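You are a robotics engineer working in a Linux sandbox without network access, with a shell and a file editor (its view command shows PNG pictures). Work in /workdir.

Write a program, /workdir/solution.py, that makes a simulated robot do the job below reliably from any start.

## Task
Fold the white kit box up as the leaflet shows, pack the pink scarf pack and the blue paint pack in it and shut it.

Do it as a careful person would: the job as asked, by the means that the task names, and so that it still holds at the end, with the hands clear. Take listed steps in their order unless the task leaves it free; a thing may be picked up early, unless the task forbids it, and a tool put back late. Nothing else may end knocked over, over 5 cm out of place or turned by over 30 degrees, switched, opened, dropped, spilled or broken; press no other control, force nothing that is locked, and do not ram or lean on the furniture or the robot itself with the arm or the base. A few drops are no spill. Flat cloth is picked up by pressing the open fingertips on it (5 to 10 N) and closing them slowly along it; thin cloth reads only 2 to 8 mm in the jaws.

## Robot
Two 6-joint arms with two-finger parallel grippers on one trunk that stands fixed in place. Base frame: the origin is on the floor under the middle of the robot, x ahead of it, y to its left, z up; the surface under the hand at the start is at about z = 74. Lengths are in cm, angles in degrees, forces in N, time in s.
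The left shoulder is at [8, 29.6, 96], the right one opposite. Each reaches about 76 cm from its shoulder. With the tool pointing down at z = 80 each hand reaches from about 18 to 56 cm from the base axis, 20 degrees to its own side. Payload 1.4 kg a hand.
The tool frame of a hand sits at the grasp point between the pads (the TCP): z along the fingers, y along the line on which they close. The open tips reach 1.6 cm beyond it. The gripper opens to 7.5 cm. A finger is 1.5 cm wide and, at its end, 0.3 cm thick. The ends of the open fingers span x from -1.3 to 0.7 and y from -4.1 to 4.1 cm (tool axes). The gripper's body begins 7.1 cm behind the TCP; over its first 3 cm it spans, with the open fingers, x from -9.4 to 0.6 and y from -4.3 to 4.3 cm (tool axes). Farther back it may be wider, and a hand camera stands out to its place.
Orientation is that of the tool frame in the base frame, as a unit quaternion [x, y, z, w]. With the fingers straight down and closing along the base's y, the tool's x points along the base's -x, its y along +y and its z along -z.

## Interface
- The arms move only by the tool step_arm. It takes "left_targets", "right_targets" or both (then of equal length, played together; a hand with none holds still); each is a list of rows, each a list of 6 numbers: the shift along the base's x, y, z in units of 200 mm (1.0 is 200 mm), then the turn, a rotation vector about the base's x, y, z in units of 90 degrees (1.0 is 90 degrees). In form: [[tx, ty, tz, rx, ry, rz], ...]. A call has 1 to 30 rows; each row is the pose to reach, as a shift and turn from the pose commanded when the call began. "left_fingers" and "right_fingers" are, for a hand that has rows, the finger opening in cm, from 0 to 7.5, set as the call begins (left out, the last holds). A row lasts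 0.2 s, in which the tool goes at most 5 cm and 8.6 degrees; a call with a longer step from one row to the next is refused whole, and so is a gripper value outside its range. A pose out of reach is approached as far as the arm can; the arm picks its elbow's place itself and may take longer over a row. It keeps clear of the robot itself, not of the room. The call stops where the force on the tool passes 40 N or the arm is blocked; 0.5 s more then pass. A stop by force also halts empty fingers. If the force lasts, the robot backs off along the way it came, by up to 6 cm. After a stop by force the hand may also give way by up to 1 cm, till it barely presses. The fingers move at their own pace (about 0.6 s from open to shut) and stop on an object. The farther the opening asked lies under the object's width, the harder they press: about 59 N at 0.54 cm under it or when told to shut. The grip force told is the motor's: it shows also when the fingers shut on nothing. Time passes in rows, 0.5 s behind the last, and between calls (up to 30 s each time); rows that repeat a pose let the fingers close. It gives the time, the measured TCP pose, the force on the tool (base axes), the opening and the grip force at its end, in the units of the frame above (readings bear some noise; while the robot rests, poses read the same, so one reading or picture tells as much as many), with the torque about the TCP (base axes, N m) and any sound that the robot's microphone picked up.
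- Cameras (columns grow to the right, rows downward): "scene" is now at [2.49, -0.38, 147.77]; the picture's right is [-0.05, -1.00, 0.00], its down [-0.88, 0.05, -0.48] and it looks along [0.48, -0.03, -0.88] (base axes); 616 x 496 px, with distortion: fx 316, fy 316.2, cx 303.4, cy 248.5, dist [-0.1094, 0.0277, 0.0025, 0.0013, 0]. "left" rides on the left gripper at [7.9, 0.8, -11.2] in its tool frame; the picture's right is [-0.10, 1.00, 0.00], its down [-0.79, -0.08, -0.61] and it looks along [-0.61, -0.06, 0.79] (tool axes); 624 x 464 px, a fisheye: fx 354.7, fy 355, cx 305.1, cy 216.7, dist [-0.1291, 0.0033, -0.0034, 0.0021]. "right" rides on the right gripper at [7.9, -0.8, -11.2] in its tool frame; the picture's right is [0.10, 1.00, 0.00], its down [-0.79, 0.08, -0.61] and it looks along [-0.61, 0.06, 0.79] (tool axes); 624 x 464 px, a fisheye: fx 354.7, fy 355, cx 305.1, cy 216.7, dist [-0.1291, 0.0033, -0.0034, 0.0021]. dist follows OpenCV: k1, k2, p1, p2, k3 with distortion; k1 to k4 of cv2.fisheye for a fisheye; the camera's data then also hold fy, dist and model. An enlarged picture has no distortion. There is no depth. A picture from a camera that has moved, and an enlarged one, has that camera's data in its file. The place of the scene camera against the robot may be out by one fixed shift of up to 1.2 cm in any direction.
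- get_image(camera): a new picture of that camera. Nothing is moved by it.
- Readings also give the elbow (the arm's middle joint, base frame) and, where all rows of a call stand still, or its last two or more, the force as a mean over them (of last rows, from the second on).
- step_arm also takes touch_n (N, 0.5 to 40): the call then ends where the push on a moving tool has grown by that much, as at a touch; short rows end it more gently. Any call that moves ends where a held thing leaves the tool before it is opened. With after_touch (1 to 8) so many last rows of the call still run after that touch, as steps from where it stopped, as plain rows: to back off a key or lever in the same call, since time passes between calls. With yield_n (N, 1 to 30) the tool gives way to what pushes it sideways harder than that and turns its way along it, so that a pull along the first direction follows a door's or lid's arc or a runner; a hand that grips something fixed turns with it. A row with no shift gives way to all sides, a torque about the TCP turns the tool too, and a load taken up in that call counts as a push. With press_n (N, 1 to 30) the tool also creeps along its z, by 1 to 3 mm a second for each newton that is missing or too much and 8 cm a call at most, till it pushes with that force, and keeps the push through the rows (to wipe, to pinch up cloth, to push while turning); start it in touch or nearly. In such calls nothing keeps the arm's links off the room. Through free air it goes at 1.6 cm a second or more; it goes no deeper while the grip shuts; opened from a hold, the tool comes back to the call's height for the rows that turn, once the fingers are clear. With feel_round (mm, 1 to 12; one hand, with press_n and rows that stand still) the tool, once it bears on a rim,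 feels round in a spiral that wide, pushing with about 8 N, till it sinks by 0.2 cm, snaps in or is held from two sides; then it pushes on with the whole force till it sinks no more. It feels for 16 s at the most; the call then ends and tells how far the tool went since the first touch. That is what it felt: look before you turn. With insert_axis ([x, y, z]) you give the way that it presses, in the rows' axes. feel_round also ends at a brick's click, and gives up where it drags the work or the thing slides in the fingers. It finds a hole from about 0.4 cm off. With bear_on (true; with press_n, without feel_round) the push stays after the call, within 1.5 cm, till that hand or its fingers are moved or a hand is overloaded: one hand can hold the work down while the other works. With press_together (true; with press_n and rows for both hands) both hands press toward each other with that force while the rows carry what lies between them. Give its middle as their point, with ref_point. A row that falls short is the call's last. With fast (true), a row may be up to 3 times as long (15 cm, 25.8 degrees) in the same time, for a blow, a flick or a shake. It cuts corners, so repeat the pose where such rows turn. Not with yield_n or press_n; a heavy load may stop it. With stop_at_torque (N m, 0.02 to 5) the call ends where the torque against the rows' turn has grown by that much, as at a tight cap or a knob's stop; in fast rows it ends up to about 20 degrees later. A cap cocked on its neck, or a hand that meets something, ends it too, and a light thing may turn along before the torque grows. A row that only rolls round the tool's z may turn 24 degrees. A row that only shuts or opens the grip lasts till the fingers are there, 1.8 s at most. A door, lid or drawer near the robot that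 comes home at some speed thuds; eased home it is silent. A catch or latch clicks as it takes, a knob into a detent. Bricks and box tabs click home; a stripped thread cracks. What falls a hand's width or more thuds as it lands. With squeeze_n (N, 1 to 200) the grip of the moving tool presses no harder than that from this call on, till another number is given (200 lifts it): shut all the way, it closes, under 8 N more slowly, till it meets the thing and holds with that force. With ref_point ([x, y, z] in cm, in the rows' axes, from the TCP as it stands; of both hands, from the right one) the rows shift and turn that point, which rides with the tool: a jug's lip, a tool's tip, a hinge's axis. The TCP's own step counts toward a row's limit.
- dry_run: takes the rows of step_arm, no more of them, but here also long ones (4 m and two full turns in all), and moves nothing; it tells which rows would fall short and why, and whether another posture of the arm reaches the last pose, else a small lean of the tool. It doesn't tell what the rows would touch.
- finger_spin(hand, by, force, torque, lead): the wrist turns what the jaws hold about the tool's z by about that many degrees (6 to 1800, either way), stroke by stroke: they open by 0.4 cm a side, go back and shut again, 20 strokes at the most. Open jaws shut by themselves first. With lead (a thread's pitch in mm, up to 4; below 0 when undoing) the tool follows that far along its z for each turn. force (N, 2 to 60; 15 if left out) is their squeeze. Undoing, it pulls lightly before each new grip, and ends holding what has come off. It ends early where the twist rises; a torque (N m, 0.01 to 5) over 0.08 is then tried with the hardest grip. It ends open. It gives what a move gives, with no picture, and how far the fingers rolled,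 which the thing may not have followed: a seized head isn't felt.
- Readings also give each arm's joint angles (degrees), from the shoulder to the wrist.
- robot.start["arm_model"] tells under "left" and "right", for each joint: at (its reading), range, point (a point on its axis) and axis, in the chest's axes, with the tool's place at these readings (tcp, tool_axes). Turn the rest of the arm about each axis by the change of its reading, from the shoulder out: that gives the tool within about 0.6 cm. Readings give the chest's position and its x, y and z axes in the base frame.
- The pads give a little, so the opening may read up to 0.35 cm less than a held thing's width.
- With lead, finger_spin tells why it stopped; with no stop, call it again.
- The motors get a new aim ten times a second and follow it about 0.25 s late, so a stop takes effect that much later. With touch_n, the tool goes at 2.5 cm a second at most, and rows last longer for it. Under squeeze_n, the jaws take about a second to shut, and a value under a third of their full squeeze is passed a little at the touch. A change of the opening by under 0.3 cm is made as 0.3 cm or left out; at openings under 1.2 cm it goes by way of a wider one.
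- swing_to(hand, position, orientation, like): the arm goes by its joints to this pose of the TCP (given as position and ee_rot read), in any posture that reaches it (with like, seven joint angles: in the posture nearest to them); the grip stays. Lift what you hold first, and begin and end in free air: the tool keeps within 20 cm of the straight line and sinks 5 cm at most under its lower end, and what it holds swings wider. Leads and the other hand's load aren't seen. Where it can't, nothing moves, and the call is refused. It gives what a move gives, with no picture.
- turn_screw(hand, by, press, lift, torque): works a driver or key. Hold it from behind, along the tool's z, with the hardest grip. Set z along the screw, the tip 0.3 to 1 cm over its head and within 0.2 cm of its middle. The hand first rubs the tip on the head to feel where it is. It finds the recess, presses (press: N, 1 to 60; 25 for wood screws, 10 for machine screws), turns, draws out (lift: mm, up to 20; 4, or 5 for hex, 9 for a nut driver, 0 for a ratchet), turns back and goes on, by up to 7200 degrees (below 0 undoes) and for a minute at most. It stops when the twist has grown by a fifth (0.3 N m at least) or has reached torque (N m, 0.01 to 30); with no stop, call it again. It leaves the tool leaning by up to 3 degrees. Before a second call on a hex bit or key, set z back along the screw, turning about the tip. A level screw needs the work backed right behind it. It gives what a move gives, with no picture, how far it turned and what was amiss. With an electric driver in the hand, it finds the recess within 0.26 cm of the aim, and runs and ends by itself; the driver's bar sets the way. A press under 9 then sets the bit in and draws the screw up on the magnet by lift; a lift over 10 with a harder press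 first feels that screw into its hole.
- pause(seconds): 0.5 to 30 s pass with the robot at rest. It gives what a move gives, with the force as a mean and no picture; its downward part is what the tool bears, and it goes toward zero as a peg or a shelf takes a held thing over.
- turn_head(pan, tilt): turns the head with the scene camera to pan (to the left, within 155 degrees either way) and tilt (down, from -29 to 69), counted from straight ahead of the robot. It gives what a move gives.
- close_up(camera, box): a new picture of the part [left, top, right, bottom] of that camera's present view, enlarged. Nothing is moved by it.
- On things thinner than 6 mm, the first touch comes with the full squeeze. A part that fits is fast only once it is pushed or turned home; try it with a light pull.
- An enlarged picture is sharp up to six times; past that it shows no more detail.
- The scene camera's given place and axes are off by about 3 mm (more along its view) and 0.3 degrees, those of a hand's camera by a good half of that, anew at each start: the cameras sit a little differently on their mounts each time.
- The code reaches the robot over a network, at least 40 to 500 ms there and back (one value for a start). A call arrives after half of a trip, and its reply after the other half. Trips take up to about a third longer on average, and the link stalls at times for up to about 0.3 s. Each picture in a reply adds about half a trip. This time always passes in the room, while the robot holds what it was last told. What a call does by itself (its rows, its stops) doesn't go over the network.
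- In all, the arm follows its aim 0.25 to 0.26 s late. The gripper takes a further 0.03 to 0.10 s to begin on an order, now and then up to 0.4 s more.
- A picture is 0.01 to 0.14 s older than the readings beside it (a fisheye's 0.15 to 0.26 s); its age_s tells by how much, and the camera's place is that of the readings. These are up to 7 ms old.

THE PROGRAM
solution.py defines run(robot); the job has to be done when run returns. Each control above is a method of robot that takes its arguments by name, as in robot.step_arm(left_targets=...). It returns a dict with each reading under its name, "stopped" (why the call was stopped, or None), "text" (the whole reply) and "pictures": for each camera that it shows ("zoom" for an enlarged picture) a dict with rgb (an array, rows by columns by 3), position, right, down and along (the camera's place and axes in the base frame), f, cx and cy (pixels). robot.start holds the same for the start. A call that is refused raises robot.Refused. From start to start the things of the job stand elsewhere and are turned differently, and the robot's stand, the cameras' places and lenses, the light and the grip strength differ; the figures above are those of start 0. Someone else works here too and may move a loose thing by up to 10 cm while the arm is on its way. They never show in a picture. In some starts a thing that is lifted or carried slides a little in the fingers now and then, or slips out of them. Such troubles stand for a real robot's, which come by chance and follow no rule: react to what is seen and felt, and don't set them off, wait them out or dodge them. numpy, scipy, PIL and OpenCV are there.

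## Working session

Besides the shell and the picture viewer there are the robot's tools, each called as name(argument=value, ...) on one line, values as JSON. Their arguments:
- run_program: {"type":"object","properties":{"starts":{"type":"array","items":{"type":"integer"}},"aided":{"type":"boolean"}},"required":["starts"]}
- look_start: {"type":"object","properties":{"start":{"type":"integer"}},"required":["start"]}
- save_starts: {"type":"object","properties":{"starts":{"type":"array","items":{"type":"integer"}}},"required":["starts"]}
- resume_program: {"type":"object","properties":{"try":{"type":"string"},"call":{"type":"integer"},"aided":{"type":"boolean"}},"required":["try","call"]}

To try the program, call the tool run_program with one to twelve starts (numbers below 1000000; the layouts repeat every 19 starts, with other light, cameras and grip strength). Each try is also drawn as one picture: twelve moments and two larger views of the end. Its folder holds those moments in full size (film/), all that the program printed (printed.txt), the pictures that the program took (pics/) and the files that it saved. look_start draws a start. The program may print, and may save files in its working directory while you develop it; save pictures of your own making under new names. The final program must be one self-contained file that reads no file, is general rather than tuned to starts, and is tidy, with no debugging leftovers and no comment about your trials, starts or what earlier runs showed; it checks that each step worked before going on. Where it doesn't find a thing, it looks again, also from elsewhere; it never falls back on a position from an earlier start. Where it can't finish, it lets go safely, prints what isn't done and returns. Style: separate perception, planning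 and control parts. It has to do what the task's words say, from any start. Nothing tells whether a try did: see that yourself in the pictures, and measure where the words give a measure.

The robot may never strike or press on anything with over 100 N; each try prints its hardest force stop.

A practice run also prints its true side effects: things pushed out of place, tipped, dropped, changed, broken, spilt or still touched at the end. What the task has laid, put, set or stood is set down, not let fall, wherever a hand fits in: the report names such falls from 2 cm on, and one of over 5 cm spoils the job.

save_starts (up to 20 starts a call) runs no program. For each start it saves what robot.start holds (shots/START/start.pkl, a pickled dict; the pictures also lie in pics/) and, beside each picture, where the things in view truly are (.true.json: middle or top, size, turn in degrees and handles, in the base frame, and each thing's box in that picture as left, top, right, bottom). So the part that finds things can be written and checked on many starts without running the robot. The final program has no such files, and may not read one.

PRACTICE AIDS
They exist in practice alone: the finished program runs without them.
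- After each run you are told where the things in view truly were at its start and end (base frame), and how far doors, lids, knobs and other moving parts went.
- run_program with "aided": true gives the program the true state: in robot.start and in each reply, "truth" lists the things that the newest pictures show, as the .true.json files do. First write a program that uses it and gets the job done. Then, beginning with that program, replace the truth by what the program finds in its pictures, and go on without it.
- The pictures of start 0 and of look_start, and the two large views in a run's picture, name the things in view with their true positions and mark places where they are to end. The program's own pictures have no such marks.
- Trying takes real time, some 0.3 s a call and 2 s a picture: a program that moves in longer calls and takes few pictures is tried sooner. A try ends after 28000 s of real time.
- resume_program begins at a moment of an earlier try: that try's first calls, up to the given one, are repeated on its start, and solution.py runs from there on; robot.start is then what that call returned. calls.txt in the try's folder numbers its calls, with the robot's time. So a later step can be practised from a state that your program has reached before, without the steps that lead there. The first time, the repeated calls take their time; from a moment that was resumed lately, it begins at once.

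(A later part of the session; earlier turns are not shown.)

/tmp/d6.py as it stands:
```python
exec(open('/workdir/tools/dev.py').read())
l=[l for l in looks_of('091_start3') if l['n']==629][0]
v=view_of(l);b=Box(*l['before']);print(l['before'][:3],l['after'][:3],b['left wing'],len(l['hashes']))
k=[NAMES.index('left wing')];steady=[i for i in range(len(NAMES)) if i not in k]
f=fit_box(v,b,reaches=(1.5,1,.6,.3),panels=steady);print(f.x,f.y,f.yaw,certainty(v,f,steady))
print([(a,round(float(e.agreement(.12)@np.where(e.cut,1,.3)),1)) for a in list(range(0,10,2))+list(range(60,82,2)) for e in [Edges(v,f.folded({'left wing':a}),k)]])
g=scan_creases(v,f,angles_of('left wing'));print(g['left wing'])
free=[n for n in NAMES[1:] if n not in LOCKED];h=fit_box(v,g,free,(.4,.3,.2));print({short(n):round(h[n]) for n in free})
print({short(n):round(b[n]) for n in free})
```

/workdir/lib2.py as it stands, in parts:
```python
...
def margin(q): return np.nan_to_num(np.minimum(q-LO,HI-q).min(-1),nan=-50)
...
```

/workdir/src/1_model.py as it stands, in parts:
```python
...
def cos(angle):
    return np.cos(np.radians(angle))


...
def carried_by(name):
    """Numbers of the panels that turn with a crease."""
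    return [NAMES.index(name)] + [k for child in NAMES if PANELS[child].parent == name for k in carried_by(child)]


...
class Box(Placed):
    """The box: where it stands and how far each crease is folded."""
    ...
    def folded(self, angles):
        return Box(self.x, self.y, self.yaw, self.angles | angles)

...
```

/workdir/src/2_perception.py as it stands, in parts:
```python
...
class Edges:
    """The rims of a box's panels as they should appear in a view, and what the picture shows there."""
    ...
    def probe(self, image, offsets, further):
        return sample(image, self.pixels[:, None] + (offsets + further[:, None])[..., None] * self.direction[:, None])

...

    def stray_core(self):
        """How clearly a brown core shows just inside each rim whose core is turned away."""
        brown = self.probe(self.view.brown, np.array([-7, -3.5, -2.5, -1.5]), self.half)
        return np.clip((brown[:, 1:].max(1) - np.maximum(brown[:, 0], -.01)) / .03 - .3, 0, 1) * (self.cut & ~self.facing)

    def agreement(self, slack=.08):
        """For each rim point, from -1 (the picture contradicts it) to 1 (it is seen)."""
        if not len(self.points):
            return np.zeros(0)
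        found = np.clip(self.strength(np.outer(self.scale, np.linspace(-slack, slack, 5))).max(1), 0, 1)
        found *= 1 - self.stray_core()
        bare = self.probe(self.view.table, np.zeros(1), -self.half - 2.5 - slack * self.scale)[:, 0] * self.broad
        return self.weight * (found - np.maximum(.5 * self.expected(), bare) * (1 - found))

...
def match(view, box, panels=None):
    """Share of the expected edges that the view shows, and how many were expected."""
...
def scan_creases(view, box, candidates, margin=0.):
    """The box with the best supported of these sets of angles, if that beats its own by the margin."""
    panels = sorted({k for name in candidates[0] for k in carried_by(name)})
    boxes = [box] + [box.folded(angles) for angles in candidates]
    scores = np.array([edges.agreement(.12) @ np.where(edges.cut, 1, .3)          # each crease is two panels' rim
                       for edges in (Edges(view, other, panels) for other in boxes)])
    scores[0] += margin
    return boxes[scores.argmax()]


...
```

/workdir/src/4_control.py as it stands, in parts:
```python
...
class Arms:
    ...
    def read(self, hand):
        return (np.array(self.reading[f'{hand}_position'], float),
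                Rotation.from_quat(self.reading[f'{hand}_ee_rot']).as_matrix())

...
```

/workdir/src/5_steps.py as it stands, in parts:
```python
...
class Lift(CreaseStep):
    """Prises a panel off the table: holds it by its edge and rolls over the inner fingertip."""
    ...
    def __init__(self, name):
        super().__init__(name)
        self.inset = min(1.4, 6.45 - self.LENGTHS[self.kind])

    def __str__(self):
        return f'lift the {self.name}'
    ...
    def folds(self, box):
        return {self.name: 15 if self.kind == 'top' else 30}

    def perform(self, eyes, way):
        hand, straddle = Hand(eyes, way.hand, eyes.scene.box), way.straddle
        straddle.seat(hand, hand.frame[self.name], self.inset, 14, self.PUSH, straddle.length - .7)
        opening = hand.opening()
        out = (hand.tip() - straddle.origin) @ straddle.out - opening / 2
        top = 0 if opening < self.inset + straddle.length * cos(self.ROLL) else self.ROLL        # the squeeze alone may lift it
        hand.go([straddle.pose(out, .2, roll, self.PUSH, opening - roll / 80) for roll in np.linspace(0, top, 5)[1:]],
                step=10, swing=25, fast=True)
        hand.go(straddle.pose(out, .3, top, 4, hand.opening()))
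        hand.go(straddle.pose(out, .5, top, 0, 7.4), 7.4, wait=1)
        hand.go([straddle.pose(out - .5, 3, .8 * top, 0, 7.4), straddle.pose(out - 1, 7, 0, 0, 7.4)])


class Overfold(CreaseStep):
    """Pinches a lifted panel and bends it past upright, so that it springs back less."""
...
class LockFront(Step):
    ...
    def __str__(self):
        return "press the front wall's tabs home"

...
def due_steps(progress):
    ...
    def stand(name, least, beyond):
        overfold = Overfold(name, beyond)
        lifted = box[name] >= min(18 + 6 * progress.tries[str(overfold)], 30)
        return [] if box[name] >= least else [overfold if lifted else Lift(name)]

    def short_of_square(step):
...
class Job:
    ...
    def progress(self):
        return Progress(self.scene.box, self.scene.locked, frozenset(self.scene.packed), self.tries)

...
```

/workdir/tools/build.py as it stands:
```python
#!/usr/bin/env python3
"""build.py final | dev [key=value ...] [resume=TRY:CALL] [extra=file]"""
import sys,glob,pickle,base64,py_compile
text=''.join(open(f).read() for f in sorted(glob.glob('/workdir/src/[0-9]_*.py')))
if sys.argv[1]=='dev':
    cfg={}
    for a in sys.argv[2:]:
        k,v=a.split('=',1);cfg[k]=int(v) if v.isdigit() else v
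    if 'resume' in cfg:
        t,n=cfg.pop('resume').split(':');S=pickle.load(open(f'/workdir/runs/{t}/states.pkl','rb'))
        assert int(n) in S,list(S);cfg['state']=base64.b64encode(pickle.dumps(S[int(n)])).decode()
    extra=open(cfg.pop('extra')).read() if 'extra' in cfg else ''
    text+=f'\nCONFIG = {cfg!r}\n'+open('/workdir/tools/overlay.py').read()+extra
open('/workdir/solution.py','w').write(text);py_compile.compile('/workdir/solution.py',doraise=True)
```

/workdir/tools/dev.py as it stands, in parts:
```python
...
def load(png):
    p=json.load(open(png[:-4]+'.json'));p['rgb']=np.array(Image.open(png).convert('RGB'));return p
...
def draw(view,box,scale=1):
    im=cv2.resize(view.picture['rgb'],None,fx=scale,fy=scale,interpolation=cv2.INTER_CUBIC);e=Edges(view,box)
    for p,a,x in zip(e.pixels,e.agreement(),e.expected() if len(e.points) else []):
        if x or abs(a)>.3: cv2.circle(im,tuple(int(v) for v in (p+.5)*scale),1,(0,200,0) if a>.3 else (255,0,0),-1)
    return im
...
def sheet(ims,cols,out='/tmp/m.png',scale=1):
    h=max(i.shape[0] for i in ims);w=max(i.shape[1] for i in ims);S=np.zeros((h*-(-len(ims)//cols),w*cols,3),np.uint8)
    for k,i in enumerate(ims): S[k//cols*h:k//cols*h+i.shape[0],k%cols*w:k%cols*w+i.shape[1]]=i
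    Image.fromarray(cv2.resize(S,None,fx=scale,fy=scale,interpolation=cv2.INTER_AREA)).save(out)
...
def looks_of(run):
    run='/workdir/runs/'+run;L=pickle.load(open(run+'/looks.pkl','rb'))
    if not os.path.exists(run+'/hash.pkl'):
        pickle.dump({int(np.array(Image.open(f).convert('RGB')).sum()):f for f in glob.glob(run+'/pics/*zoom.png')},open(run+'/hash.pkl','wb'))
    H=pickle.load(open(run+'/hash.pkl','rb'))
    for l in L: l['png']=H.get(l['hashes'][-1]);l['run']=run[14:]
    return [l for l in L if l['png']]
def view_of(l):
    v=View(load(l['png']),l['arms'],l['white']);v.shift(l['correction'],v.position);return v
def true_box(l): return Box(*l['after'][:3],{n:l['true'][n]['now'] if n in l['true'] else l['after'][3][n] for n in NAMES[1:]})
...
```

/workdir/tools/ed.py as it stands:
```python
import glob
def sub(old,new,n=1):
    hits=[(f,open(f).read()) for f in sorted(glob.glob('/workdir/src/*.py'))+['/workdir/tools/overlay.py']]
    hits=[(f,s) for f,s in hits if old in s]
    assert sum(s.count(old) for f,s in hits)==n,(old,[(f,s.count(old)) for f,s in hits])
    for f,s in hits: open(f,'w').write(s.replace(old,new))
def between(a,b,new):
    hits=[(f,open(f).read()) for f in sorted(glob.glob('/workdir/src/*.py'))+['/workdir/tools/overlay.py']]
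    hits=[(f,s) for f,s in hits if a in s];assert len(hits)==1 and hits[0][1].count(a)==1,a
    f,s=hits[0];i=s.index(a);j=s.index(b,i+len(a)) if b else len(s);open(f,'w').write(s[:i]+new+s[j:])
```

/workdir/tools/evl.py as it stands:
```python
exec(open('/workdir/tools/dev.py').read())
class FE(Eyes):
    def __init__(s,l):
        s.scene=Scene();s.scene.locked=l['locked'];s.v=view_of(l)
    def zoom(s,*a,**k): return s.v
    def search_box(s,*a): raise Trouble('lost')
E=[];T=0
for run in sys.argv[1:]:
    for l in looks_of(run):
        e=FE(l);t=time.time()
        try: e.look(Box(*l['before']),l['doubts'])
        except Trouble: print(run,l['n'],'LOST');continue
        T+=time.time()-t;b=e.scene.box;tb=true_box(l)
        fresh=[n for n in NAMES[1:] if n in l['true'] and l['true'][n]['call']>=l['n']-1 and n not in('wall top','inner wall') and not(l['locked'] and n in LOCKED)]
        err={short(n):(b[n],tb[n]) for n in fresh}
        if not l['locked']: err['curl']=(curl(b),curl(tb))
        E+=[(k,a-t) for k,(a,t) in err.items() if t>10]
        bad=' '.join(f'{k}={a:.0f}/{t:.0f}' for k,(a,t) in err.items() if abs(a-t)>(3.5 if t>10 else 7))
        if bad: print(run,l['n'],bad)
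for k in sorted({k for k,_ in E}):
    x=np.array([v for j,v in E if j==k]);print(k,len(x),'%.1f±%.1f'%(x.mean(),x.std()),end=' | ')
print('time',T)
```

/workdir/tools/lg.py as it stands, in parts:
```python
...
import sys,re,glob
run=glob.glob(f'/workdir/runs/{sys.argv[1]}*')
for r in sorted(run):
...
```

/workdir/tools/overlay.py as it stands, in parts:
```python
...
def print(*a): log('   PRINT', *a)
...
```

```bash
cd /workdir; sed -i 's/def search_box(s,\*a): raise Trouble(.lost.)/def search_box(s,*a): return None/' tools/evl.py; cat >> /tmp/d6.py <<'EOF'
e=Edges(v,f.folded({'left wing':0}),k);print(np.median(e.probe(v.brown,np.arange(-9,5.),e.half)[e.cut],0)*100,np.median(e.scale),np.median(e.half));print(e.stray_core()[e.cut],e.facing[e.cut].mean())
print(np.median(e.probe(v.light,np.arange(-9,5.),e.half)[e.cut],0))
EOF
python3 /tmp/d6.py
```

```text
(np.float64(40.52978544452919), np.float64(-3.5283905720098647), np.float64(63.860046667748676)) (np.float64(41.1748492573695), np.float64(-3.7792118306490203), np.float64(64.15959664263427)) 70.74000000000001 1
41.18457047676501 -3.787595124542496 64.26433627652979 0.8515074009858173
[(0, 26.5), (2, 18.0), (4, 4.1), (6, 1.9), (8, -0.7), (60, 12.3), (62, 20.3), (64, 24.6), (66, 24.8), (68, 24.5), (70, 23.3), (72, 23.1), (74, 22.7), (76, 16.3), (78, 2.9), (80, -0.8)]
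0
{'BW': -3, 'L': 3, 'F': 66, 'RS': 90, 'RBE': 86, 'RW': 0, 'LS': 91, 'LBE': 87, 'LW': -7}
{'BW': -3, 'L': 2, 'F': 66, 'RS': 90, 'RBE': 86, 'RW': 2, 'LS': 92, 'LBE': 87, 'LW': 71}
[  0.24   0.25   0.27   0.29   0.41   0.68   0.68   0.22  -1.4   -5.92  -9.39 -11.37 -12.18 -12.45] 11.604649620339273 0.7555004941333789
[0.   0.   0.   0.   0.   0.   0.   0.   0.   0.   0.   0.   0.   0.   0.05 0.01 0.19 0.   0.04 0.12 0.4  0.28 0.28 0.01 0.32 0.   0.3  0.   0.   0.   0.   0.   0.08 0.17 0.05 0.   0.09 0.   0.
 0.   0.   0.   0.   0.  ] 0.0
[5.21 5.21 5.21 5.22 5.23 5.17 5.1  4.86 4.58 4.53 4.51 4.5  4.5  4.51]
```

```bash
cd /workdir; export OMP_NUM_THREADS=1; cat > /tmp/e4.py <<'EOF'
exec(open('/workdir/tools/ed.py').read())
sub('''        found *= 1 - self.stray_core()
''','')
between('''    def stray_core(self):''','''    def agreement(self, slack=.08):''','')
sub('''    """The box with the best supported of these sets of angles, if that beats its own by the margin."""''',
'''    """The box with the best supported of these sets of angles; those far from its own need more support."""''')
sub('''    scores[0] += margin
''','''    distances = [max(abs(other[name] - box[name]) for name in candidates[0]) for other in boxes]
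    scores -= abs(scores) * np.interp(distances, (25, 40), (0, .3))
    scores[0] += margin
''')
sub('''        overfold = Overfold(name, beyond)
        lifted = box[name] >= min(18 + 6 * progress.tries[str(overfold)], 30)
        return [] if box[name] >= least else [overfold if lifted else Lift(name)]
''','''        """A panel is lifted till it can be pinched; what has been tried often gives way to the other."""
        lift, overfold = Lift(name), Overfold(name, beyond)
        enough = np.clip(18 + 8 * progress.tries[str(overfold)] - 3 * max(progress.tries[str(lift)] - 2, 0), 8, 45)
        return [] if box[name] >= least else [overfold if box[name] >= enough else lift]
''')
sub('''        self.inset = min(1.4, 6.45 - self.LENGTHS[self.kind])
''','''        self.inset = min(1.4, 6.45 - self.LENGTHS[self.kind])
        self.expected = 15 if self.kind == 'top' else 28
''')
sub('''        return {self.name: 15 if self.kind == 'top' else 30}''','''        return {self.name: self.expected}''')
sub('''        top = 0 if opening < self.inset + straddle.length * cos(self.ROLL) else self.ROLL        # the squeeze alone may lift it
''','''        top = self.ROLL
        if opening < self.inset + straddle.length * cos(self.ROLL):        # it stands already, or the squeeze alone has lifted it
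            top, self.expected = 0, 50
''')
EOF
python3 /tmp/e4.py; R="091_start0 091_start1 091_start3 091_start2 082_start16 081_start16";python3 tools/evl.py $R | grep -v curl=; python3 tools/build.py dev tail=10
```

```text
Traceback (most recent call last):
  File "/workdir/tools/evl.py", line 11, in <module>
    try: e.look(Box(*l['before']),l['doubts'])
         ~~~~~~^^^^^^^^^^^^^^^^^^^^^^^^^^^^^^^
  File "/workdir/src/4_control.py", line 276, in look
    view, box = self.relocate(box, [k for k in range(len(NAMES)) if k not in moved])
                ~~~~~~~~~~~~~^^^^^^^^^^^^^^^^^^^^^^^^^^^^^^^^^^^^^^^^^^^^^^^^^^^^^^^
  File "/workdir/src/4_control.py", line 269, in relocate
    self.arms.call('turn_head', pan=pan, tilt=tilt)
    ^^^^^^^^^
AttributeError: 'FE' object has no attribute 'arms'
```

run_program(starts=[2,5,8,9], aided=true)

```text
start 2: the program ran to its end; ended at 1358 s after 735 calls; force stops 0; side effects: none; picture: runs/093_start2/film.png
truly, at the start (base frame, cm): white kit box middle [30.8, -15.2, 74.1], turned 140.0 degrees; pink scarf pack middle [40.7, 10.3, 75.0], turned 8.0 degrees; white kit box inside top [30.7, -15.3, 74.3], turned 140.0 degrees; blue paint pack middle [58.4, 0.1, 74.9], turned 98.0 degrees; kit box leaflet middle [47.5, -31.2, 87.3], turned -130.0 degrees; white kit box left side middle [39.4, -22.3, 74.1], turned to -0.0 degrees (shut 90.0, open 0.0); white kit box left back ear middle [32.5, -30.5, 74.1], turned to 0.0 degrees (shut 90.0, open 0.0); white kit box back wall middle [23.9, -23.4, 74.1], turned to 0.0 degrees (shut 90.0, open 0.0); white kit box left front ear middle [46.3, -14.1, 74.2], turned to -0.0 degrees (shut 90.0, open 0.0); white kit box front wall middle [37.6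, -6.9, 74.1], turned to -0.0 degrees (shut 90.0, open 0.0); white kit box right side middle [22.2, -8.0, 74.1], turned to -0.0 degrees (shut 90.0, open 0.0); white kit box left lid wing middle [25.0, -38.0, 74.1], turned to 0.0 degrees (shut 90.0, open 0.0); white kit box lid middle [17.4, -31.2, 74.1], turned to 0.0 degrees (shut 90.0, open 0.0); white kit box right back ear middle [15.3, -16.2, 74.1], turned to 0.0 degrees (shut 90.0, open 0.0); white kit box wall top middle [39.5, -4.7, 74.1], turned to -0.0 degrees (shut 90.0, open 0.0); white kit box inner wall middle [41.3, -2.5, 74.1], turned to 0.0 degrees (shut 90.0, open 0.0)
truly, at the end (base frame, cm): white kit box middle [45.9, 11.2, 74.1], turned 157.0 degrees; pink scarf pack middle [42.5, 12.0, 75.3], turned -112.0 degrees; white kit box inside top [45.8, 11.0, 74.3], turned 157.0 degrees; blue paint pack middle [49.4, 9.0, 75.2], turned 68.0 degrees; kit box leaflet middle [48.5, -32.4, 87.3], turned -130.0 degrees; white kit box right front ear middle [43.8, 20.7, 76.7], turned to 89.6 degrees (shut 90.0, open 0.0); white kit box right side middle [37.9, 14.7, 76.7], turned to 89.7 degrees (shut 90.0, open 0.0); white kit box right lid wing middle [38.2, 14.0, 76.9], turned to 90.6 degrees (shut 90.0, open 0.0); white kit box wall top middle [49.0, 18.4, 79.3], turned to 83.6 degrees (shut 90.0, open 0.0); white kit box front wall middle [49.1, 18.7, 76.7], turned to 89.5 degrees (shut 90.0, open 0.0); white kit box inner wall middle [48.9, 18.1, 76.8], turned to 95.6 degrees (shut 90.0, open 0.0); white kit box lid flap middle [48.7, 17.6, 76.5], turned to 85.0 degrees (shut 90.0, open 0.0); white kit box lid middle [45.6, 10.6, 78.9], turned to 94.7 degrees (shut 90.0, open 0.0); white kit box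 right back ear middle [37.4, 6.3, 76.7], turned to 89.5 degrees (shut 90.0, open 0.0); white kit box back wall middle [42.6, 3.6, 76.7], turned to 87.7 degrees (shut 90.0, open 0.0); white kit box left lid wing middle [53.2, 7.5, 76.9], turned to 89.3 degrees (shut 90.0, open 0.0)
truly, parts that move: white kit box left side turns from 90 (shut) to 0 (open) degrees: -0 at the start, -0 to 144.6 on the way, 90 at the end; white kit box left back ear turns from 90 (shut) to 0 (open) degrees: 0 at the start, -23.2 to 149.5 on the way, 87.5 at the end; white kit box back wall turns from 90 (shut) to 0 (open) degrees: 0 at the start, -5.2 to 89.7 on the way, 87.7 at the end; white kit box left front ear turns from 90 (shut) to 0 (open) degrees: -0 at the start, -23.2 to 149.4 on the way, 89.6 at the end; white kit box front wall turns from 90 (shut) to 0 (open) degrees: -0 at the start, -0.1 to 90.5 on the way, 89.5 at the end; white kit box right side turns from 90 (shut) to 0 (open) degrees: -0 at the start, -0 to 147 on the way, 89.7 at the end; white kit box left lid wing turns from 90 (shut) to 0 (open) degrees: 0 at the start, 0 to 150.4 on the way, 89.3 at the end; white kit box lid turns from 90 (shut) to 0 (open) degrees: 0 at the start, -0.6 to 94.7 on the way, 94.7 at the end
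 and shut.

start 5: the program ran to its end; ended at 1409 s after 722 calls; force stops 0; side effects: none; picture: runs/093_start5/film.png
truly, at the start (base frame, cm): white kit box middle [29.2, -6.3, 74.1], turned 153.0 degrees; pink scarf pack middle [47.8, 17.4, 75.0], turned -142.0 degrees; white kit box inside top [29.1, -6.4, 74.3], turned 153.0 degrees; blue paint pack middle [58.3, 6.4, 74.9], turned -163.0 degrees; white kit box back wall middle [24.3, -15.8, 74.1], turned to -0.0 degrees (shut 90.0, open 0.0); white kit box left back ear middle [34.3, -20.9, 74.1], turned to 0.0 degrees (shut 90.0, open 0.0); white kit box left side middle [39.2, -11.3, 74.1], turned to 0.0 degrees (shut 90.0, open 0.0); white kit box lid middle [19.7, -24.9, 74.1], turned to 0.0 degrees (shut 90.0, open 0.0); white kit box left lid wing middle [28.6, -29.8, 74.1], turned to 0.0 degrees (shut 90.0, open 0.0); white kit box right back ear middle [14.4, -10.7, 74.1], turned to 0.0 degrees (shut 90.0, open 0.0); white kit box right side middle [19.2, -1.2, 74.1], turned to 0.0 degrees (shut 90.0, open 0.0); white kit box front wall middle [34.0, 3.3, 74.1], turned to -0.0 degrees (shut 90.0, open 0.0); white kit box left front ear middle [44.0, -1.7, 74.1], turned to -0.0 degrees (shut 90.0, open 0.0); white kit box wall top middle [35.3, 5.9, 74.1], turned to -0.0 degrees (shut 90.0, open 0.0); kit box leaflet middle [40.1, -41.6, 87.3], turned -125.0 degrees; white kit box right front ear middle [24.0, 8.4, 74.1], turned to -0.0 degrees (shut 90.0, open 0.0)
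truly, at the end (base frame, cm): white kit box middle [45.3, 9.8, 74.1], turned 156.0 degrees; white kit box inside top [45.3, 9.7, 74.3], turned 156.0 degrees; blue paint pack middle [46.5, 12.3, 75.2], turned 155.0 degrees; kit box leaflet middle [40.1, -41.6, 87.3], turned -125.0 degrees; white kit box right front ear middle [43.3, 19.3, 76.7], turned to 89.6 degrees (shut 90.0, open 0.0); white kit box right side middle [37.4, 13.4, 76.7], turned to 89.7 degrees (shut 90.0, open 0.0); white kit box right lid wing middle [37.6, 12.8, 77.0], turned to 89.3 degrees (shut 90.0, open 0.0); white kit box wall top middle [48.5, 17.0, 79.3], turned to 84.6 degrees (shut 90.0, open 0.0); white kit box front wall middle [48.7, 17.3, 76.7], turned to 89.5 degrees (shut 90.0, open 0.0); white kit box inner wall middle [48.4, 16.7, 76.8], turned to 94.6 degrees (shut 90.0, open 0.0); white kit box lid flap middle [48.2, 16.2, 76.5], turned to 85.1 degrees (shut 90.0, open 0.0); white kit box lid middle [45.0, 9.2, 78.9], turned to 94.7 degrees (shut 90.0, open 0.0); white kit box right back ear middle [36.8, 5.0, 76.7], turned to 89.5 degrees (shut 90.0, open 0.0); white kit box left front ear middle [53.8, 14.7, 76.7], turned to 89.6 degrees (shut 90.0, open 0.0); white kit box back wall middle [42.0, 2.3, 76.7], turned to 87.7 degrees (shut 90.0, open 0.0)
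truly, parts that move: white kit box back wall turns from 90 (shut) to 0 (open) degrees: -0 at the start, -1.3 to 90.5 on the way, 87.7 at the end; white kit box left back ear turns from 90 (shut) to 0 (open) degrees: 0 at the start, -26.2 to 146.3 on the way, 86 at the end; white kit box left side turns from 90 (shut) to 0 (open) degrees: 0 at the start, 0 to 145.6 on the way, 89.1 at the end; white kit box lid turns from 90 (shut) to 0 (open) degrees: 0 at the start, -0.5 to 94.7 on the way, 94.7 at the end; white kit box left lid wing turns from 90 (shut) to 0 (open) degrees: 0 at the start, 0 to 149.4 on the way, 88.6 at the end; white kit box right back ear turns from 90 (shut) to 0 (open) degrees: 0 at the start, -26.1 to 148.8 on the way, 89.5 at the end; white kit box right side turns from 90 (shut) to 0 (open) degrees: 0 at the start, 0 to 145.6 on the way, 89.7 at the end; white kit box front wall turns from 90 (shut) to 0 (open) degrees: -0 at the start, -14.8 to 90.5 on the way, 89.5 at the end
 and shut.

start 8: the program ran to its end; ended at 1238 s after 647 calls; force stops 0; side effects: none; picture: runs/093_start8/film.png
truly, at the start (base frame, cm): white kit box middle [32.1, 0.0, 74.1], turned 148.0 degrees; pink scarf pack middle [39.0, 31.5, 75.0], turned 95.0 degrees; white kit box inside top [32.0, -0.2, 74.3], turned 148.0 degrees; blue paint pack middle [49.5, 24.0, 74.9], turned -176.0 degrees; white kit box back wall middle [26.3, -9.1, 74.1], turned to -0.0 degrees (shut 90.0, open 0.0); white kit box right side middle [22.6, 6.0, 74.1], turned to 0.0 degrees (shut 90.0, open 0.0); white kit box right back ear middle [16.9, -3.1, 74.1], turned to 0.0 degrees (shut 90.0, open 0.0); white kit box right front ear middle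 [28.4, 15.0, 74.1], turned to -0.0 degrees (shut 90.0, open 0.0); white kit box left side middle [41.5, -6.0, 74.1], turned to -0.0 degrees (shut 90.0, open 0.0); white kit box inner wall middle [40.9, 13.9, 74.1], turned to -0.0 degrees (shut 90.0, open 0.0); white kit box front wall middle [37.8, 9.0, 74.1], turned to -0.0 degrees (shut 90.0, open 0.0); white kit box left back ear middle [35.8, -15.0, 74.1], turned to 0.0 degrees (shut 90.0, open 0.0); white kit box wall top middle [39.4, 11.5, 74.1], turned to -0.0 degrees (shut 90.0, open 0.0); white kit box lid middle [20.9, -17.7, 74.1], turned to -0.0 degrees (shut 90.0, open 0.0); white kit box right lid wing middle [12.1, -12.5, 74.1], turned to 0.0 degrees (shut 90.0, open 0.0); white kit box left front ear middle [47.3, 3.1, 74.1], turned to -0.0 degrees (shut 90.0, open 0.0)
truly, at the end (base frame, cm): white kit box middle [28.6, 20.0, 74.1], turned -159.0 degrees; pink scarf pack middle [25.5, 17.7, 75.3], turned -69.0 degrees; white kit box inside top [28.7, 19.8, 74.3], turned -159.0 degrees; blue paint pack middle [32.5, 20.5, 75.2], turned 112.0 degrees; white kit box wall top middle [25.8, 27.3, 79.3], turned to 83.9 degrees (shut 90.0, open 0.0); white kit box front wall middle [25.7, 27.6, 76.7], turned to 89.5 degrees (shut 90.0, open 0.0); white kit box inner wall middle [25.9, 26.9, 76.8], turned to 95.2 degrees (shut 90.0, open 0.0); white kit box lid flap middle [26.1, 26.5, 76.5], turned to 85.0 degrees (shut 90.0, open 0.0); white kit box lid middle [28.9, 19.3, 78.9], turned to 94.8 degrees (shut 90.0, open 0.0); white kit box left side middle [36.7, 23.1, 76.7], turned to 89.7 degrees (shut 90.0, open 0.0); white kit box left lid wing middle [36.5, 22.5, 76.9], turned to 88.9 degrees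 (shut 90.0, open 0.0); white kit box right lid wing middle [21.1, 16.6, 76.9], turned to 90.2 degrees (shut 90.0, open 0.0); white kit box right side middle [20.5, 16.8, 76.7], turned to 89.7 degrees (shut 90.0, open 0.0); white kit box back wall middle [31.6, 12.3, 76.7], turned to 87.7 degrees (shut 90.0, open 0.0); white kit box right back ear middle [26.0, 10.6, 76.7], turned to 89.6 degrees (shut 90.0, open 0.0)
truly, parts that move: white kit box back wall turns from 90 (shut) to 0 (open) degrees: -0 at the start, -6.7 to 90.5 on the way, 87.7 at the end; white kit box right side turns from 90 (shut) to 0 (open) degrees: 0 at the start, 0 to 145.6 on the way, 89.7 at the end; white kit box right back ear turns from 90 (shut) to 0 (open) degrees: 0 at the start, -26.1 to 148.3 on the way, 89.6 at the end; white kit box right front ear turns from 90 (shut) to 0 (open) degrees: -0 at the start, -26.2 to 149 on the way, 89.6 at the end; white kit box left side turns from 90 (shut) to 0 (open) degrees: -0 at the start, -0 to 145.1 on the way, 89.7 at the end; white kit box inner wall turns from 90 (shut) to 0 (open) degrees: -0 at the start, -0.1 to 109.2 on the way, 95.2 at the end; white kit box front wall turns from 90 (shut) to 0 (open) degrees: -0 at the start, -0.5 to 90.6 on the way, 89.5 at the end; white kit box left back ear turns from 90 (shut) to 0 (open) degrees: 0 at the start, -24.7 to 149.6 on the way, 89.7 at the end
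 and shut.

start 9: the program ran to its end; ended at 1476 s after 701 calls; force stops 0; side effects: none; picture: runs/093_start9/film.png
truly, at the start (base frame, cm): white kit box middle [29.9, -9.0, 74.1], turned 126.0 degrees; pink scarf pack middle [54.0, -4.5, 75.0], turned -121.0 degrees; white kit box inside top [29.8, -9.1, 74.3], turned 126.0 degrees; blue paint pack middle [65.8, 5.1, 74.9], turned -11.0 degrees; white kit box left side middle [36.5, -18.1, 74.1], turned to -0.0 degrees (shut 90.0, open 0.0); white kit box left back ear middle [27.9, -24.4, 74.1], turned to 0.0 degrees (shut 90.0, open 0.0); white kit box back wall middle [21.2, -15.4, 74.1], turned to -0.0 degrees (shut 90.0, open 0.0); white kit box left front ear middle [45.2, -11.7, 74.1], turned to -0.0 degrees (shut 90.0, open 0.0); white kit box left lid wing middle [18.8, -29.8, 74.1], turned to 0.0 degrees (shut 90.0, open 0.0); kit box leaflet middle [53.7, -37.6, 87.3], turned -139.0 degrees; white kit box front wall middle [38.6, -2.7, 74.1], turned to -0.0 degrees (shut 90.0, open 0.0); white kit box lid middle [13.0, -21.4, 74.1], turned to 0.0 degrees (shut 90.0, open 0.0); white kit box wall top middle [40.9, -1.0, 74.1], turned to -0.0 degrees (shut 90.0, open 0.0); white kit box right side middle [23.3, 0.0, 74.1], turned to -0.0 degrees (shut 90.0, open 0.0); white kit box right back ear middle [14.7, -6.3, 74.1], turned to 0.0 degrees (shut 90.0, open 0.0); white kit box inner wall middle [43.2, 0.7, 74.1], turned to -0.0 degrees (shut 90.0, open 0.0)
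truly, at the end (base frame, cm): white kit box middle [45.7, 1.6, 74.1], turned 154.0 degrees; pink scarf pack middle [42.4, 3.0, 75.3], turned -115.0 degrees; white kit box inside top [45.6, 1.4, 74.3], turned 154.0 degrees; blue paint pack middle [49.1, -0.4, 75.2], turned -115.0 degrees; kit box leaflet middle [53.7, -37.6, 87.3], turned -139.0 degrees; white kit box right front ear middle [44.0, 11.1, 76.7], turned to 89.6 degrees (shut 90.0, open 0.0); white kit box right side middle [37.9, 5.4, 76.7], turned to 89.7 degrees (shut 90.0, open 0.0); white kit box back wall middle [42.0, -5.9, 76.7], turned to 87.6 degrees (shut 90.0, open 0.0); white kit box right lid wing middle [38.1, 4.8, 77.0], turned to 89.8 degrees (shut 90.0, open 0.0); white kit box wall top middle [49.1, 8.6, 79.3], turned to 81.6 degrees (shut 90.0, open 0.0); white kit box left back ear middle [47.4, -8.0, 76.7], turned to 89.5 degrees (shut 90.0, open 0.0); white kit box right back ear middle [37.0, -2.9, 76.7], turned to 89.5 degrees (shut 90.0, open 0.0); white kit box front wall middle [49.3, 8.9, 76.7], turned to 89.5 degrees (shut 90.0, open 0.0); white kit box inner wall middle [49.0, 8.3, 76.8], turned to 97.5 degrees (shut 90.0, open 0.0); white kit box lid flap middle [48.8, 7.9, 76.6], turned to 85.3 degrees (shut 90.0, open 0.0)
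truly, parts that move: white kit box left side turns from 90 (shut) to 0 (open) degrees: -0 at the start, -0 to 144.2 on the way, 89.7 at the end; white kit box left back ear turns from 90 (shut) to 0 (open) degrees: 0 at the start, -22.4 to 148.9 on the way, 89.5 at the end; white kit box back wall turns from 90 (shut) to 0 (open) degrees: -0 at the start, -6.6 to 90.5 on the way, 87.6 at the end; white kit box left front ear turns from 90 (shut) to 0 (open) degrees: -0 at the start, -22.4 to 149.8 on the way, 89.6 at the end; white kit box left lid wing turns from 90 (shut) to 0 (open) degrees: 0 at the start, 0 to 149.3 on the way, 88.7 at the end; white kit box front wall turns from 90 (shut) to 0 (open) degrees: -0 at the start, -8.1 to 90.6 on the way, 89.5 at the end; white kit box lid turns from 90 (shut) to 0 (open) degrees: 0 at the start, -0.5 to 94.8 on the way, 94.5 at the end; white kit box wall top turns from 90 (shut) to 0 (open) degrees: -0 at the start, -0.3 to 98.5 on the way, 81.6 at the end
 and shut.
```

```bash
cd /workdir; sed -i "s/for k,e,t in re.findall(r'(\\\\w+)=(-?\\\\d+)(?:\/(-?\\\\d+))?',p\[3\]):/&\n                if k in('WT','IW') and t and int(t)>75: continue/" tools/lg.py; cat > tools/lb.py <<'EOF'
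#!/usr/bin/env python3
"""lb.py RUN: very brief log: step initials; details only for oddities"""
import sys,re,glob,subprocess
for r in sorted(glob.glob(f'/workdir/runs/{sys.argv[1]}*')):
    t=subprocess.run(['python3','/workdir/tools/lg.py',r[14:]+'/'],capture_output=True,text=True).stdout.splitlines()
    out=[];prev=None
    for l in t[1:]:
        m=re.match(r'(\d+) (.*?) ([LR]) e(\d+) c(-?\d+)',l)
        if not m: out.append(l[:200]);continue
        name=m[2].replace('lift ','l').replace('crease ','c').replace('back ear','BE').replace('front ear','FE').replace(' side','S').replace(' wing','W').replace(' in','').replace(' up','^').replace(' box','').replace(' wall','').replace(' scarf pack','').replace(' paint pack','').replace("'s tabs home",'').replace(' ','')
        odd=re.findall(r'(!STOP\[\d+\].{0,22}|!reach|!! .{0,48}|ERR\(.*?\))',l)+[x for x in re.findall(r' (\w+=-?\d+/-?\d+)',l) if abs(int(x.split('=')[1].split('/')[0])-int(x.split('/')[1]))>7]
        odd=[o for o in odd if 'stopped in row' not in o]
        val=re.findall(r'=>.*? (?:[RL][SW]|F|WT)=(?:-?\d+/)?(-?\d+)',l) if name.startswith('l') else []
        s=name+(val[0] if val else '')+('(e%s)'%m[4] if int(m[4])<8 else '')+(('p' if 'w=7.4' in l else '')+''.join(re.findall(r'@\(.*?\)',l)) if name=='slide' else '')
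        out.append(f'[{m[1]} {s} '+' '.join(o.split('=>')[0].strip() for o in odd)+']' if odd else s)
    print(r[14:],' '.join(out))
EOF
python3 tools/lb.py 093
```

```text
093_start2 
093_start5 
093_start8 
093_start9 
```

```bash
cd /workdir; sed -i "s|r\[14:\]+'/'|r[14:]+'\$'|" tools/lb.py; sed -i "s|^run=glob.glob(f'/workdir/runs/{sys.argv\[1\]}\*')|run=glob.glob('/workdir/runs/'+(sys.argv[1][:-1] if sys.argv[1].endswith('\$') else sys.argv[1]+'*'))|" tools/lg.py; python3 tools/lb.py 093
```

```text
093_start2 => @(30 -16 50) lRS lRS17 lRS34 RS^ [130 cRS RBE=-0/-11] [150 drawpinkaside RBE=-0/-11] slide@(36 2 62) lLS9 lLS29 [196 LS^ !STOP[203] the held thing left t] cLS LBE cLBE [264 lwalltop14 WT=22/14] [276 RFE WT=23/14] [292 cRFE WT=23/14] [308 LFE WT=22/14] [327 cLFE WT=22/14] [343 slide@(38 4 64) WT=23/14] [353 RBE WT=23/14] [369 cRBE WT=23/14] [385 slide@(34 2 64) WT=23/14] raisefront rollfrontover pressfront packpink drawbluenearer drawbluenearer packblue [509 lflap23 !STOP[517] the held thing left t] flap^ [538 lLW6 LW=21/6] [550 LW^ !! the right fingers read 0.00 cm LW=23/8] [561 lLW29 !STOP[569] the held thing left t] slide@(46 10 49) lRW8 lRW28 RW^ cRW LW^ cLW slide@(46 12 67) raiselid [709 shutlid !! The box is folded, packed and shut. BW=97/88 L=80/95 F=64/85]
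093_start5 => @(29 -6 63) lLS8 lLS29 LS^ cLS slide@(32 -10 40) lRS9 lRS32 RS^ [178 cRS RBE=-1/-10] [197 LBE RBE=-1/-10] [213 cLBE RBE=-2/-10] lwalltop17 RFE cRFE slide@(38 -10 35) RBE cRBE slide@(30 -4 52) LFE cLFE slide@(30 -4 64) raisefront rollfrontover pressfront [429 packpink !! the pink scarf pack has been moved] packpink drawbluenearer packblue slide@(46 12 58) lflap8 [509 lflap32 !STOP[517] the held thing left t] flap^ lRW8 lRW32 RW^ cRW lLW18 [621 LW^ !STOP[628] the held thing left t] cLW slide@(46 10 66) raiselid(e7) [690 shutlid !STOP[705] the held thing left t !STOP[709] the held thing left t !! The box is folded, packed and shut. BW=97/88 L=80/95 F=67/85]
093_start8 => @(32 0 58) lRS6 lRS27 RS^ cRS lLS9 lLS26 [155 LS^ !STOP[162] the held thing left t] cLS LBE cLBE [223 lwalltop14 WT=24/14] [235 RFE WT=24/14] [251 cRFE WT=24/14] [267 LFE WT=24/16] [286 cLFE WT=25/16] [302 slidep@(35 -1 73) WT=24/16] [314 RBE WT=24/16] [332 cRBE WT=24/16] raisefront rollfrontover pressfront packpink packblue lflap14 lflap33 flap^ lLW10 lLW31 LW^ cLW slide@(28 20 112) lRW31 RW^ cRW [596 raiselid L=7/-1] [614 shutlid !STOP[629] the held thing left t !STOP[633] the held thing left t !! The box is folded, packed and shut.]
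093_start9 => @(30 -10 36) lLS6 lLS22 LS^ cLS slide@(36 -8 65) lRS12 lRS29 RS^ cRS RBE cRBE LBE cLBE lwalltop15 RFE cRFE LFE cLFE raisefront rollfrontover rollfrontover pressfront drawpinknearer packpink drawbluenearer packblue lflap2 lflap lflap26 flap^ slide@(46 2 60) lRW8 lRW22 RW^ cRW lLW6 [610 lLW12 LW=29/12] [622 LW^ !reach] cLW raiselid [675 shutlid !! The box is folded, packed and shut. BW=98/88 L=79/94 F=102/85]
```

```bash
cd /workdir; cat > /tmp/d8.py <<'EOF'
exec(open('/workdir/tools/dev.py').read())
ims=[]
for run in ('093_start2','093_start8'):
    l=looks_of(run)[-1];v=view_of(l);tb=true_box(l);b=Box(*l['after'])
    ims+=[v.picture['rgb'],draw(v,b),draw(v,tb)]
    k=carried_by('back wall');print(run,b['back wall'],b['lid'],[(round(float(e.agreement(.12)@np.where(e.cut,1,.3)),1),len(e.points)) for x in (b,tb) for e in [Edges(v,x,k)]])
sheet([i[60:440,110:510] for i in ims],3)
EOF
python3 /tmp/d8.py
```

```text
093_start2 97.11412638763544 80.03333826665695 [(41.4, 370), (23.8, 372)]
093_start8 86.3694292251113 90.81970257386963 [(43.6, 329), (27.8, 324)]
```

View /tmp/m.png

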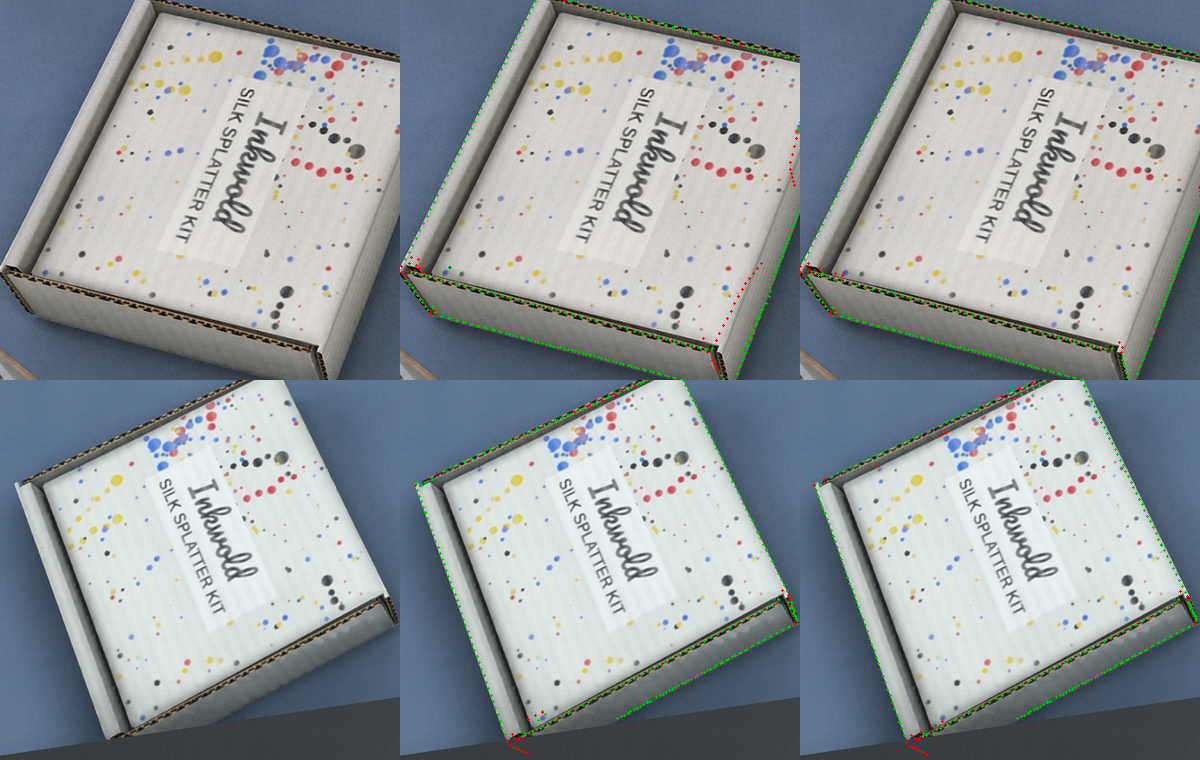

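```bash
cd /workdir; cat > /tmp/d9.py <<'EOF'
import pickle,glob,numpy as np
for run in sorted(glob.glob('/workdir/runs/09[13]_*')):
    S=pickle.load(open(run+'/states.pkl','rb'));last={}
    for n,d in S.items():
        for k in ('pink scarf pack','blue paint pack','kit box leaflet'):
            t=d['true'].get(k)
            if t and (k not in last or np.abs(np.array(t['centre'])-last[k]).max()>.5):
                last[k]=np.array(t['centre']);e=d['packs'].get(k)
                if n>80: print(run[-10:],n,k[:4],t['centre'],t['yaw'],'est',e and np.round(e[:3],1),end='; ')
    print()
EOF
python3 /tmp/d9.py | sed 's/09._start[0-9]* //2g'; python3 tools/lg.py 093_start9 t $(python3 tools/lg.py 093_start9 | grep "roll front" | head -1 | cut -d' ' -f1) | cut -c1-120
```

```text
091_start0 504 pink [35.8, -3.8, 75.3] -113.0 est None; 516 blue [49.4, 12.0, 74.9] 146.0 est [ 48.9  11.6 146.7]; 533 blue [28.8, -0.8, 75.2] 67.0 est None; 559 pink [36.1, -3.0, 75.3] -113.0 est None; 559 blue [29.1, 0.1, 75.2] 68.0 est None; 636 pink [49.2, 7.6, 75.3] -125.0 est None; 636 blue [43.1, 12.1, 75.2] 55.0 est None; 678 pink [50.0, 7.7, 75.3] -123.0 est None; 694 pink [50.3, 7.1, 75.3] -123.0 est None; 694 blue [43.9, 11.3, 75.2] 58.0 est None; 751 pink [47.7, 9.9, 75.3] -118.0 est None; 751 blue [41.0, 13.6, 75.2] 62.0 est None; 798 pink [47.5, 9.3, 75.3] -115.0 est None; 798 blue [40.5, 12.8, 75.2] 65.0 est None; 
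091_start1 432 pink [52.8, 12.2, 75.0] 54.0 est [52.3 11.5 53.5]; 450 pink [33.2, -5.4, 75.3] 55.0 est None; 463 blue [48.4, 12.2, 74.9] -13.0 est [ 48.   11.5 167.5]; 479 blue [27.3, -0.7, 75.2] 55.0 est None; 489 pink [48.8, 10.1, 75.3] 55.0 est None; 489 blue [42.9, 14.8, 75.2] 55.0 est None; 516 pink [49.2, 10.7, 75.3] 54.0 est None; 516 blue [43.2, 15.4, 75.2] 55.0 est None; 530 pink [49.1, 11.4, 75.3] 55.0 est None; 530 blue [43.3, 16.1, 75.2] 55.0 est None; 627 pink [49.7, 11.1, 75.3] 59.0 est None; 627 blue [44.0, 15.7, 75.2] 58.0 est None; 657 pink [47.5, 8.7, 75.3] 71.0 est None; 657 blue [41.0, 12.0, 75.2] 70.0 est None; 
091_start2 116 kit  [48.4, -32.2, 87.3] -130.0 est None; 
091_start3 497 pink [29.1, -14.3, 75.3] 46.0 est None; 509 blue [51.6, 8.9, 74.9] -63.0 est [ 51.2   9.3 116.8]; 523 pink [36.7, -3.5, 75.3] 63.0 est None; 540 blue [43.5, -6.7, 75.2] -117.0 est None; 564 pink [37.0, -2.8, 75.3] 64.0 est None; 564 blue [43.9, -6.0, 75.2] -116.0 est None; 629 pink [37.9, -3.0, 75.3] 64.0 est None; 629 blue [44.7, -6.1, 75.2] -116.0 est None; 665 blue [44.4, -6.7, 75.2] -116.0 est None; 695 pink [40.5, -1.1, 75.3] 63.0 est None; 695 blue [47.3, -4.3, 75.2] -117.0 est None; 
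093_start2 130 kit  [48.5, -32.4, 87.3] -130.0 est None; 162 pink [54.0, 25.8, 75.0] 8.0 est [53.4 25.   8.8]; 468 pink [31.5, 3.7, 75.3] -115.0 est None; 480 blue [59.0, 6.3, 74.9] 99.0 est [58.3  5.7 99.1]; 492 blue [51.3, 15.1, 74.9] 99.0 est [50.7 14.4 99.5]; 509 blue [38.3, 0.6, 75.2] 64.0 est None; 538 pink [31.7, 4.7, 75.3] -115.0 est None; 538 blue [38.5, 1.6, 75.2] 65.0 est None; 576 pink [31.4, 5.6, 75.3] -119.0 est None; 588 pink [43.4, 12.0, 75.3] -131.0 est None; 588 blue [49.1, 7.1, 75.2] 49.0 est None; 626 pink [43.9, 11.4, 75.3] -128.0 est None; 626 blue [49.7, 6.6, 75.2] 52.0 est None; 691 pink [43.1, 12.9, 75.3] -111.0 est None; 691 blue [50.0, 10.0, 75.2] 69.0 est None; 735 pink [42.5, 12.0, 75.3] -112.0 est None; 735 blue [49.4, 9.0, 75.2] 68.0 est None; 
093_start5 455 pink [29.0, -6.3, 75.3] 155.0 est None; 467 blue [49.7, 11.3, 74.9] -163.0 est [49.8 11.  16.8]; 483 blue [31.5, -1.0, 75.2] 154.0 est None; 495 pink [44.2, 9.3, 75.3] 149.0 est None; 495 blue [47.3, 14.3, 75.2] 148.0 est None; 526 pink [44.5, 9.9, 75.3] 148.0 est None; 542 pink [44.5, 10.5, 75.3] 148.0 est None; 542 blue [47.4, 15.2, 75.2] 148.0 est None; 586 pink [45.1, 10.4, 75.3] 150.0 est None; 670 pink [44.6, 7.9, 75.3] 155.0 est None; 670 blue [46.7, 13.0, 75.2] 156.0 est None; 722 pink [44.2, 7.2, 75.3] 155.0 est None; 722 blue [46.5, 12.3, 75.2] 155.0 est None; 
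093_start8 424 pink [31.3, 0.1, 75.3] -107.0 est None; 442 blue [38.5, -2.1, 75.2] 72.0 est None; 466 pink [31.5, 0.8, 75.3] -106.0 est None; 466 blue [38.7, -1.4, 75.2] 73.0 est None; 504 pink [31.2, 1.6, 75.3] -109.0 est None; 504 blue [38.3, -0.8, 75.2] 71.0 est None; 549 pink [24.9, 17.3, 75.3] -68.0 est None; 549 blue [31.9, 20.3, 75.2] 112.0 est None; 561 blue [32.1, 20.9, 75.2] 114.0 est None; 575 pink [25.6, 17.8, 75.3] -66.0 est None; 
093_start9 110 pink [56.1, -5.6, 75.0] -107.0 est [53.9 -4.9 58.9]; 433 pink [54.0, -11.1, 75.0] -107.0 est [ 53.5 -11.6  72.8]; 449 pink [33.9, -6.7, 75.3] -114.0 est None; 461 blue [49.5, 11.2, 74.9] -11.0 est [ 49.2  10.4 168.9]; 479 blue [40.7, -9.8, 75.2] -114.0 est None; 529 pink [33.8, -6.0, 75.3] -113.0 est None; 529 blue [40.6, -9.1, 75.2] -114.0 est None; 539 pink [42.9, 4.0, 75.3] -119.0 est None; 539 blue [49.4, 0.2, 75.2] -120.0 est None; 701 pink [42.4, 3.0, 75.3] -115.0 est None; 701 blue [49.1, -0.4, 75.2] -115.0 est None; 
[359] 492s > roll the front wall over left e23 c0 flip=1 pitch=0 at=(13.3 1.8) | hold (-4 2) e18 c11
 [360] r (-3.9 1.8 8.3)w0.00 F (-4 0 0) box (0.6 0.0 0.1) -0 
 [362] r (-3.8 1.9 0.3)w0.00 F (-4 1 3) box (0.6 0.0 0.1) -0 
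 [363] r (-4.1 2.0 0.0)w0.00 F (-1 1 12) box (0.6 0.0 0.1) -0 
 [364] l (11.9 1.8 12.4)(17.6 1.9 10.8) F (0 4 3) box (0.6 0.0 0.1) -0 
 [365] l (11.8 1.7 8.6)(17.6 1.7 6.9) F (-1 -0 2) box (0.6 0.0 0.1) -0 
 [366] l (4.3 1.9 3.4)(10.3 1.9 3.5) F (0 -1 5) box (0.6 0.0 0.1) -0 FW=91 IW=20 LFE=93 LS=90 RFE=92 RS=90 WT=98
 [367] l (4.8 2.0 2.7)(10.2 2.0 2.8) F (3 6 5) box (0.6 0.0 0.1) -0 IW=31
 [368] l (5.8 2.3 1.5)(10.3 2.3 1.7) F (-3 -1 4) box (0.6 0.0 0.1) -0 IW=53 LFE=92
 [369] l (6.3 2.3 1.3)(10.0 2.3 1.5) F (-7 -8 3) box (0.6 0.0 0.1) -0 IW=60 RFE=90
 [370] l (6.6 2.3 1.4)(9.6 2.3 1.5) F (-7 -5 3) box (0.8 0.0 0.1) -0 IW=61 LFE=90
 [371] l (6.4 2.1 1.5)(8.7 2.1 1.5) F (-1 -2 1) box (0.8 0.0 0.1) -0 FW=89 IW=63
 [372] l (6.8 2.1 1.6)(8.5 2.2 1.6) F (1 6 0) box (0.8 0.0 0.2) -0 IW=90 LS=89 RS=89 WT=78
 [373] l (7.8 2.1 1.7)(8.6 2.1 1.6) F (-1 -2 1) box (0.8 0.0 0.1) -0 IW=112 WT=68
 [374] l (7.6 2.2 1.6)(8.4 2.2 1.6) F (1 3 1) box (0.8 0.0 0.1) -0 
 [375] l (7.9 2.2 1.4)(8.7 2.2 1.4) F (-2 1 9) box (0.8 0.0 0.1) -0 WT=70
 [376] l (7.9 2.2 1.3)(8.7 2.2 1.3) F (-0 3 16) box (0.8 0.0 0.1) -0 IW=110
 [377] l (7.8 2.3 1.2)(8.7 2.3 1.2) F (-3 -1 20) box (0.8 0.0 0.1) -0 
 [378] l (7.9 2.5 1.0)(8.7 2.5 1.1) F (-2 -0 23) box (0.8 0.0 0.1) -0 
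 [379] l (7.8 2.5 0.9)(8.7 2.5 0.9) F (-3 -0 27) box (0.8 0.0 0.1) -0 IW=108 WT=72
 [380] l (7.7 2.1 1.5)(8.6 2.1 1.5) F (-2 -5 1) box (0.8 0.0 0.1) -0 
 [381] l (5.4 1.9 1.5)(10.5 1.9 1.5) F (0 -0 -0) box (0.8 0.0 0.1) -0 IW=104 WT=75
 [382] l (5.5 1.9 8.8)(10.5 1.9 8.8) F (-2 -7 -1) box (0.8 0.0 0.1) -0 
 [383] l (36.3 26.2 22.5)(40.9 28.3 22.5) F (3 -3 3) box (0.8 0.0 0.1) -0 
 [384] r (-4.0 2.1 8.0)w0.00 F (0 -1 -1) box (0.8 0.0 0.1) -0 
 [385] r (-30.2 -4.5 22.3)w0.00 F (1 -1 -3) box (0.8 0.0 0.1) -0 
[386] 527s =: at (37.0 -8.3 65.3) err (-0.2 -0.5 0.3) FW=91/90 WT=66/76 IW=74/103 LS=91/88
```

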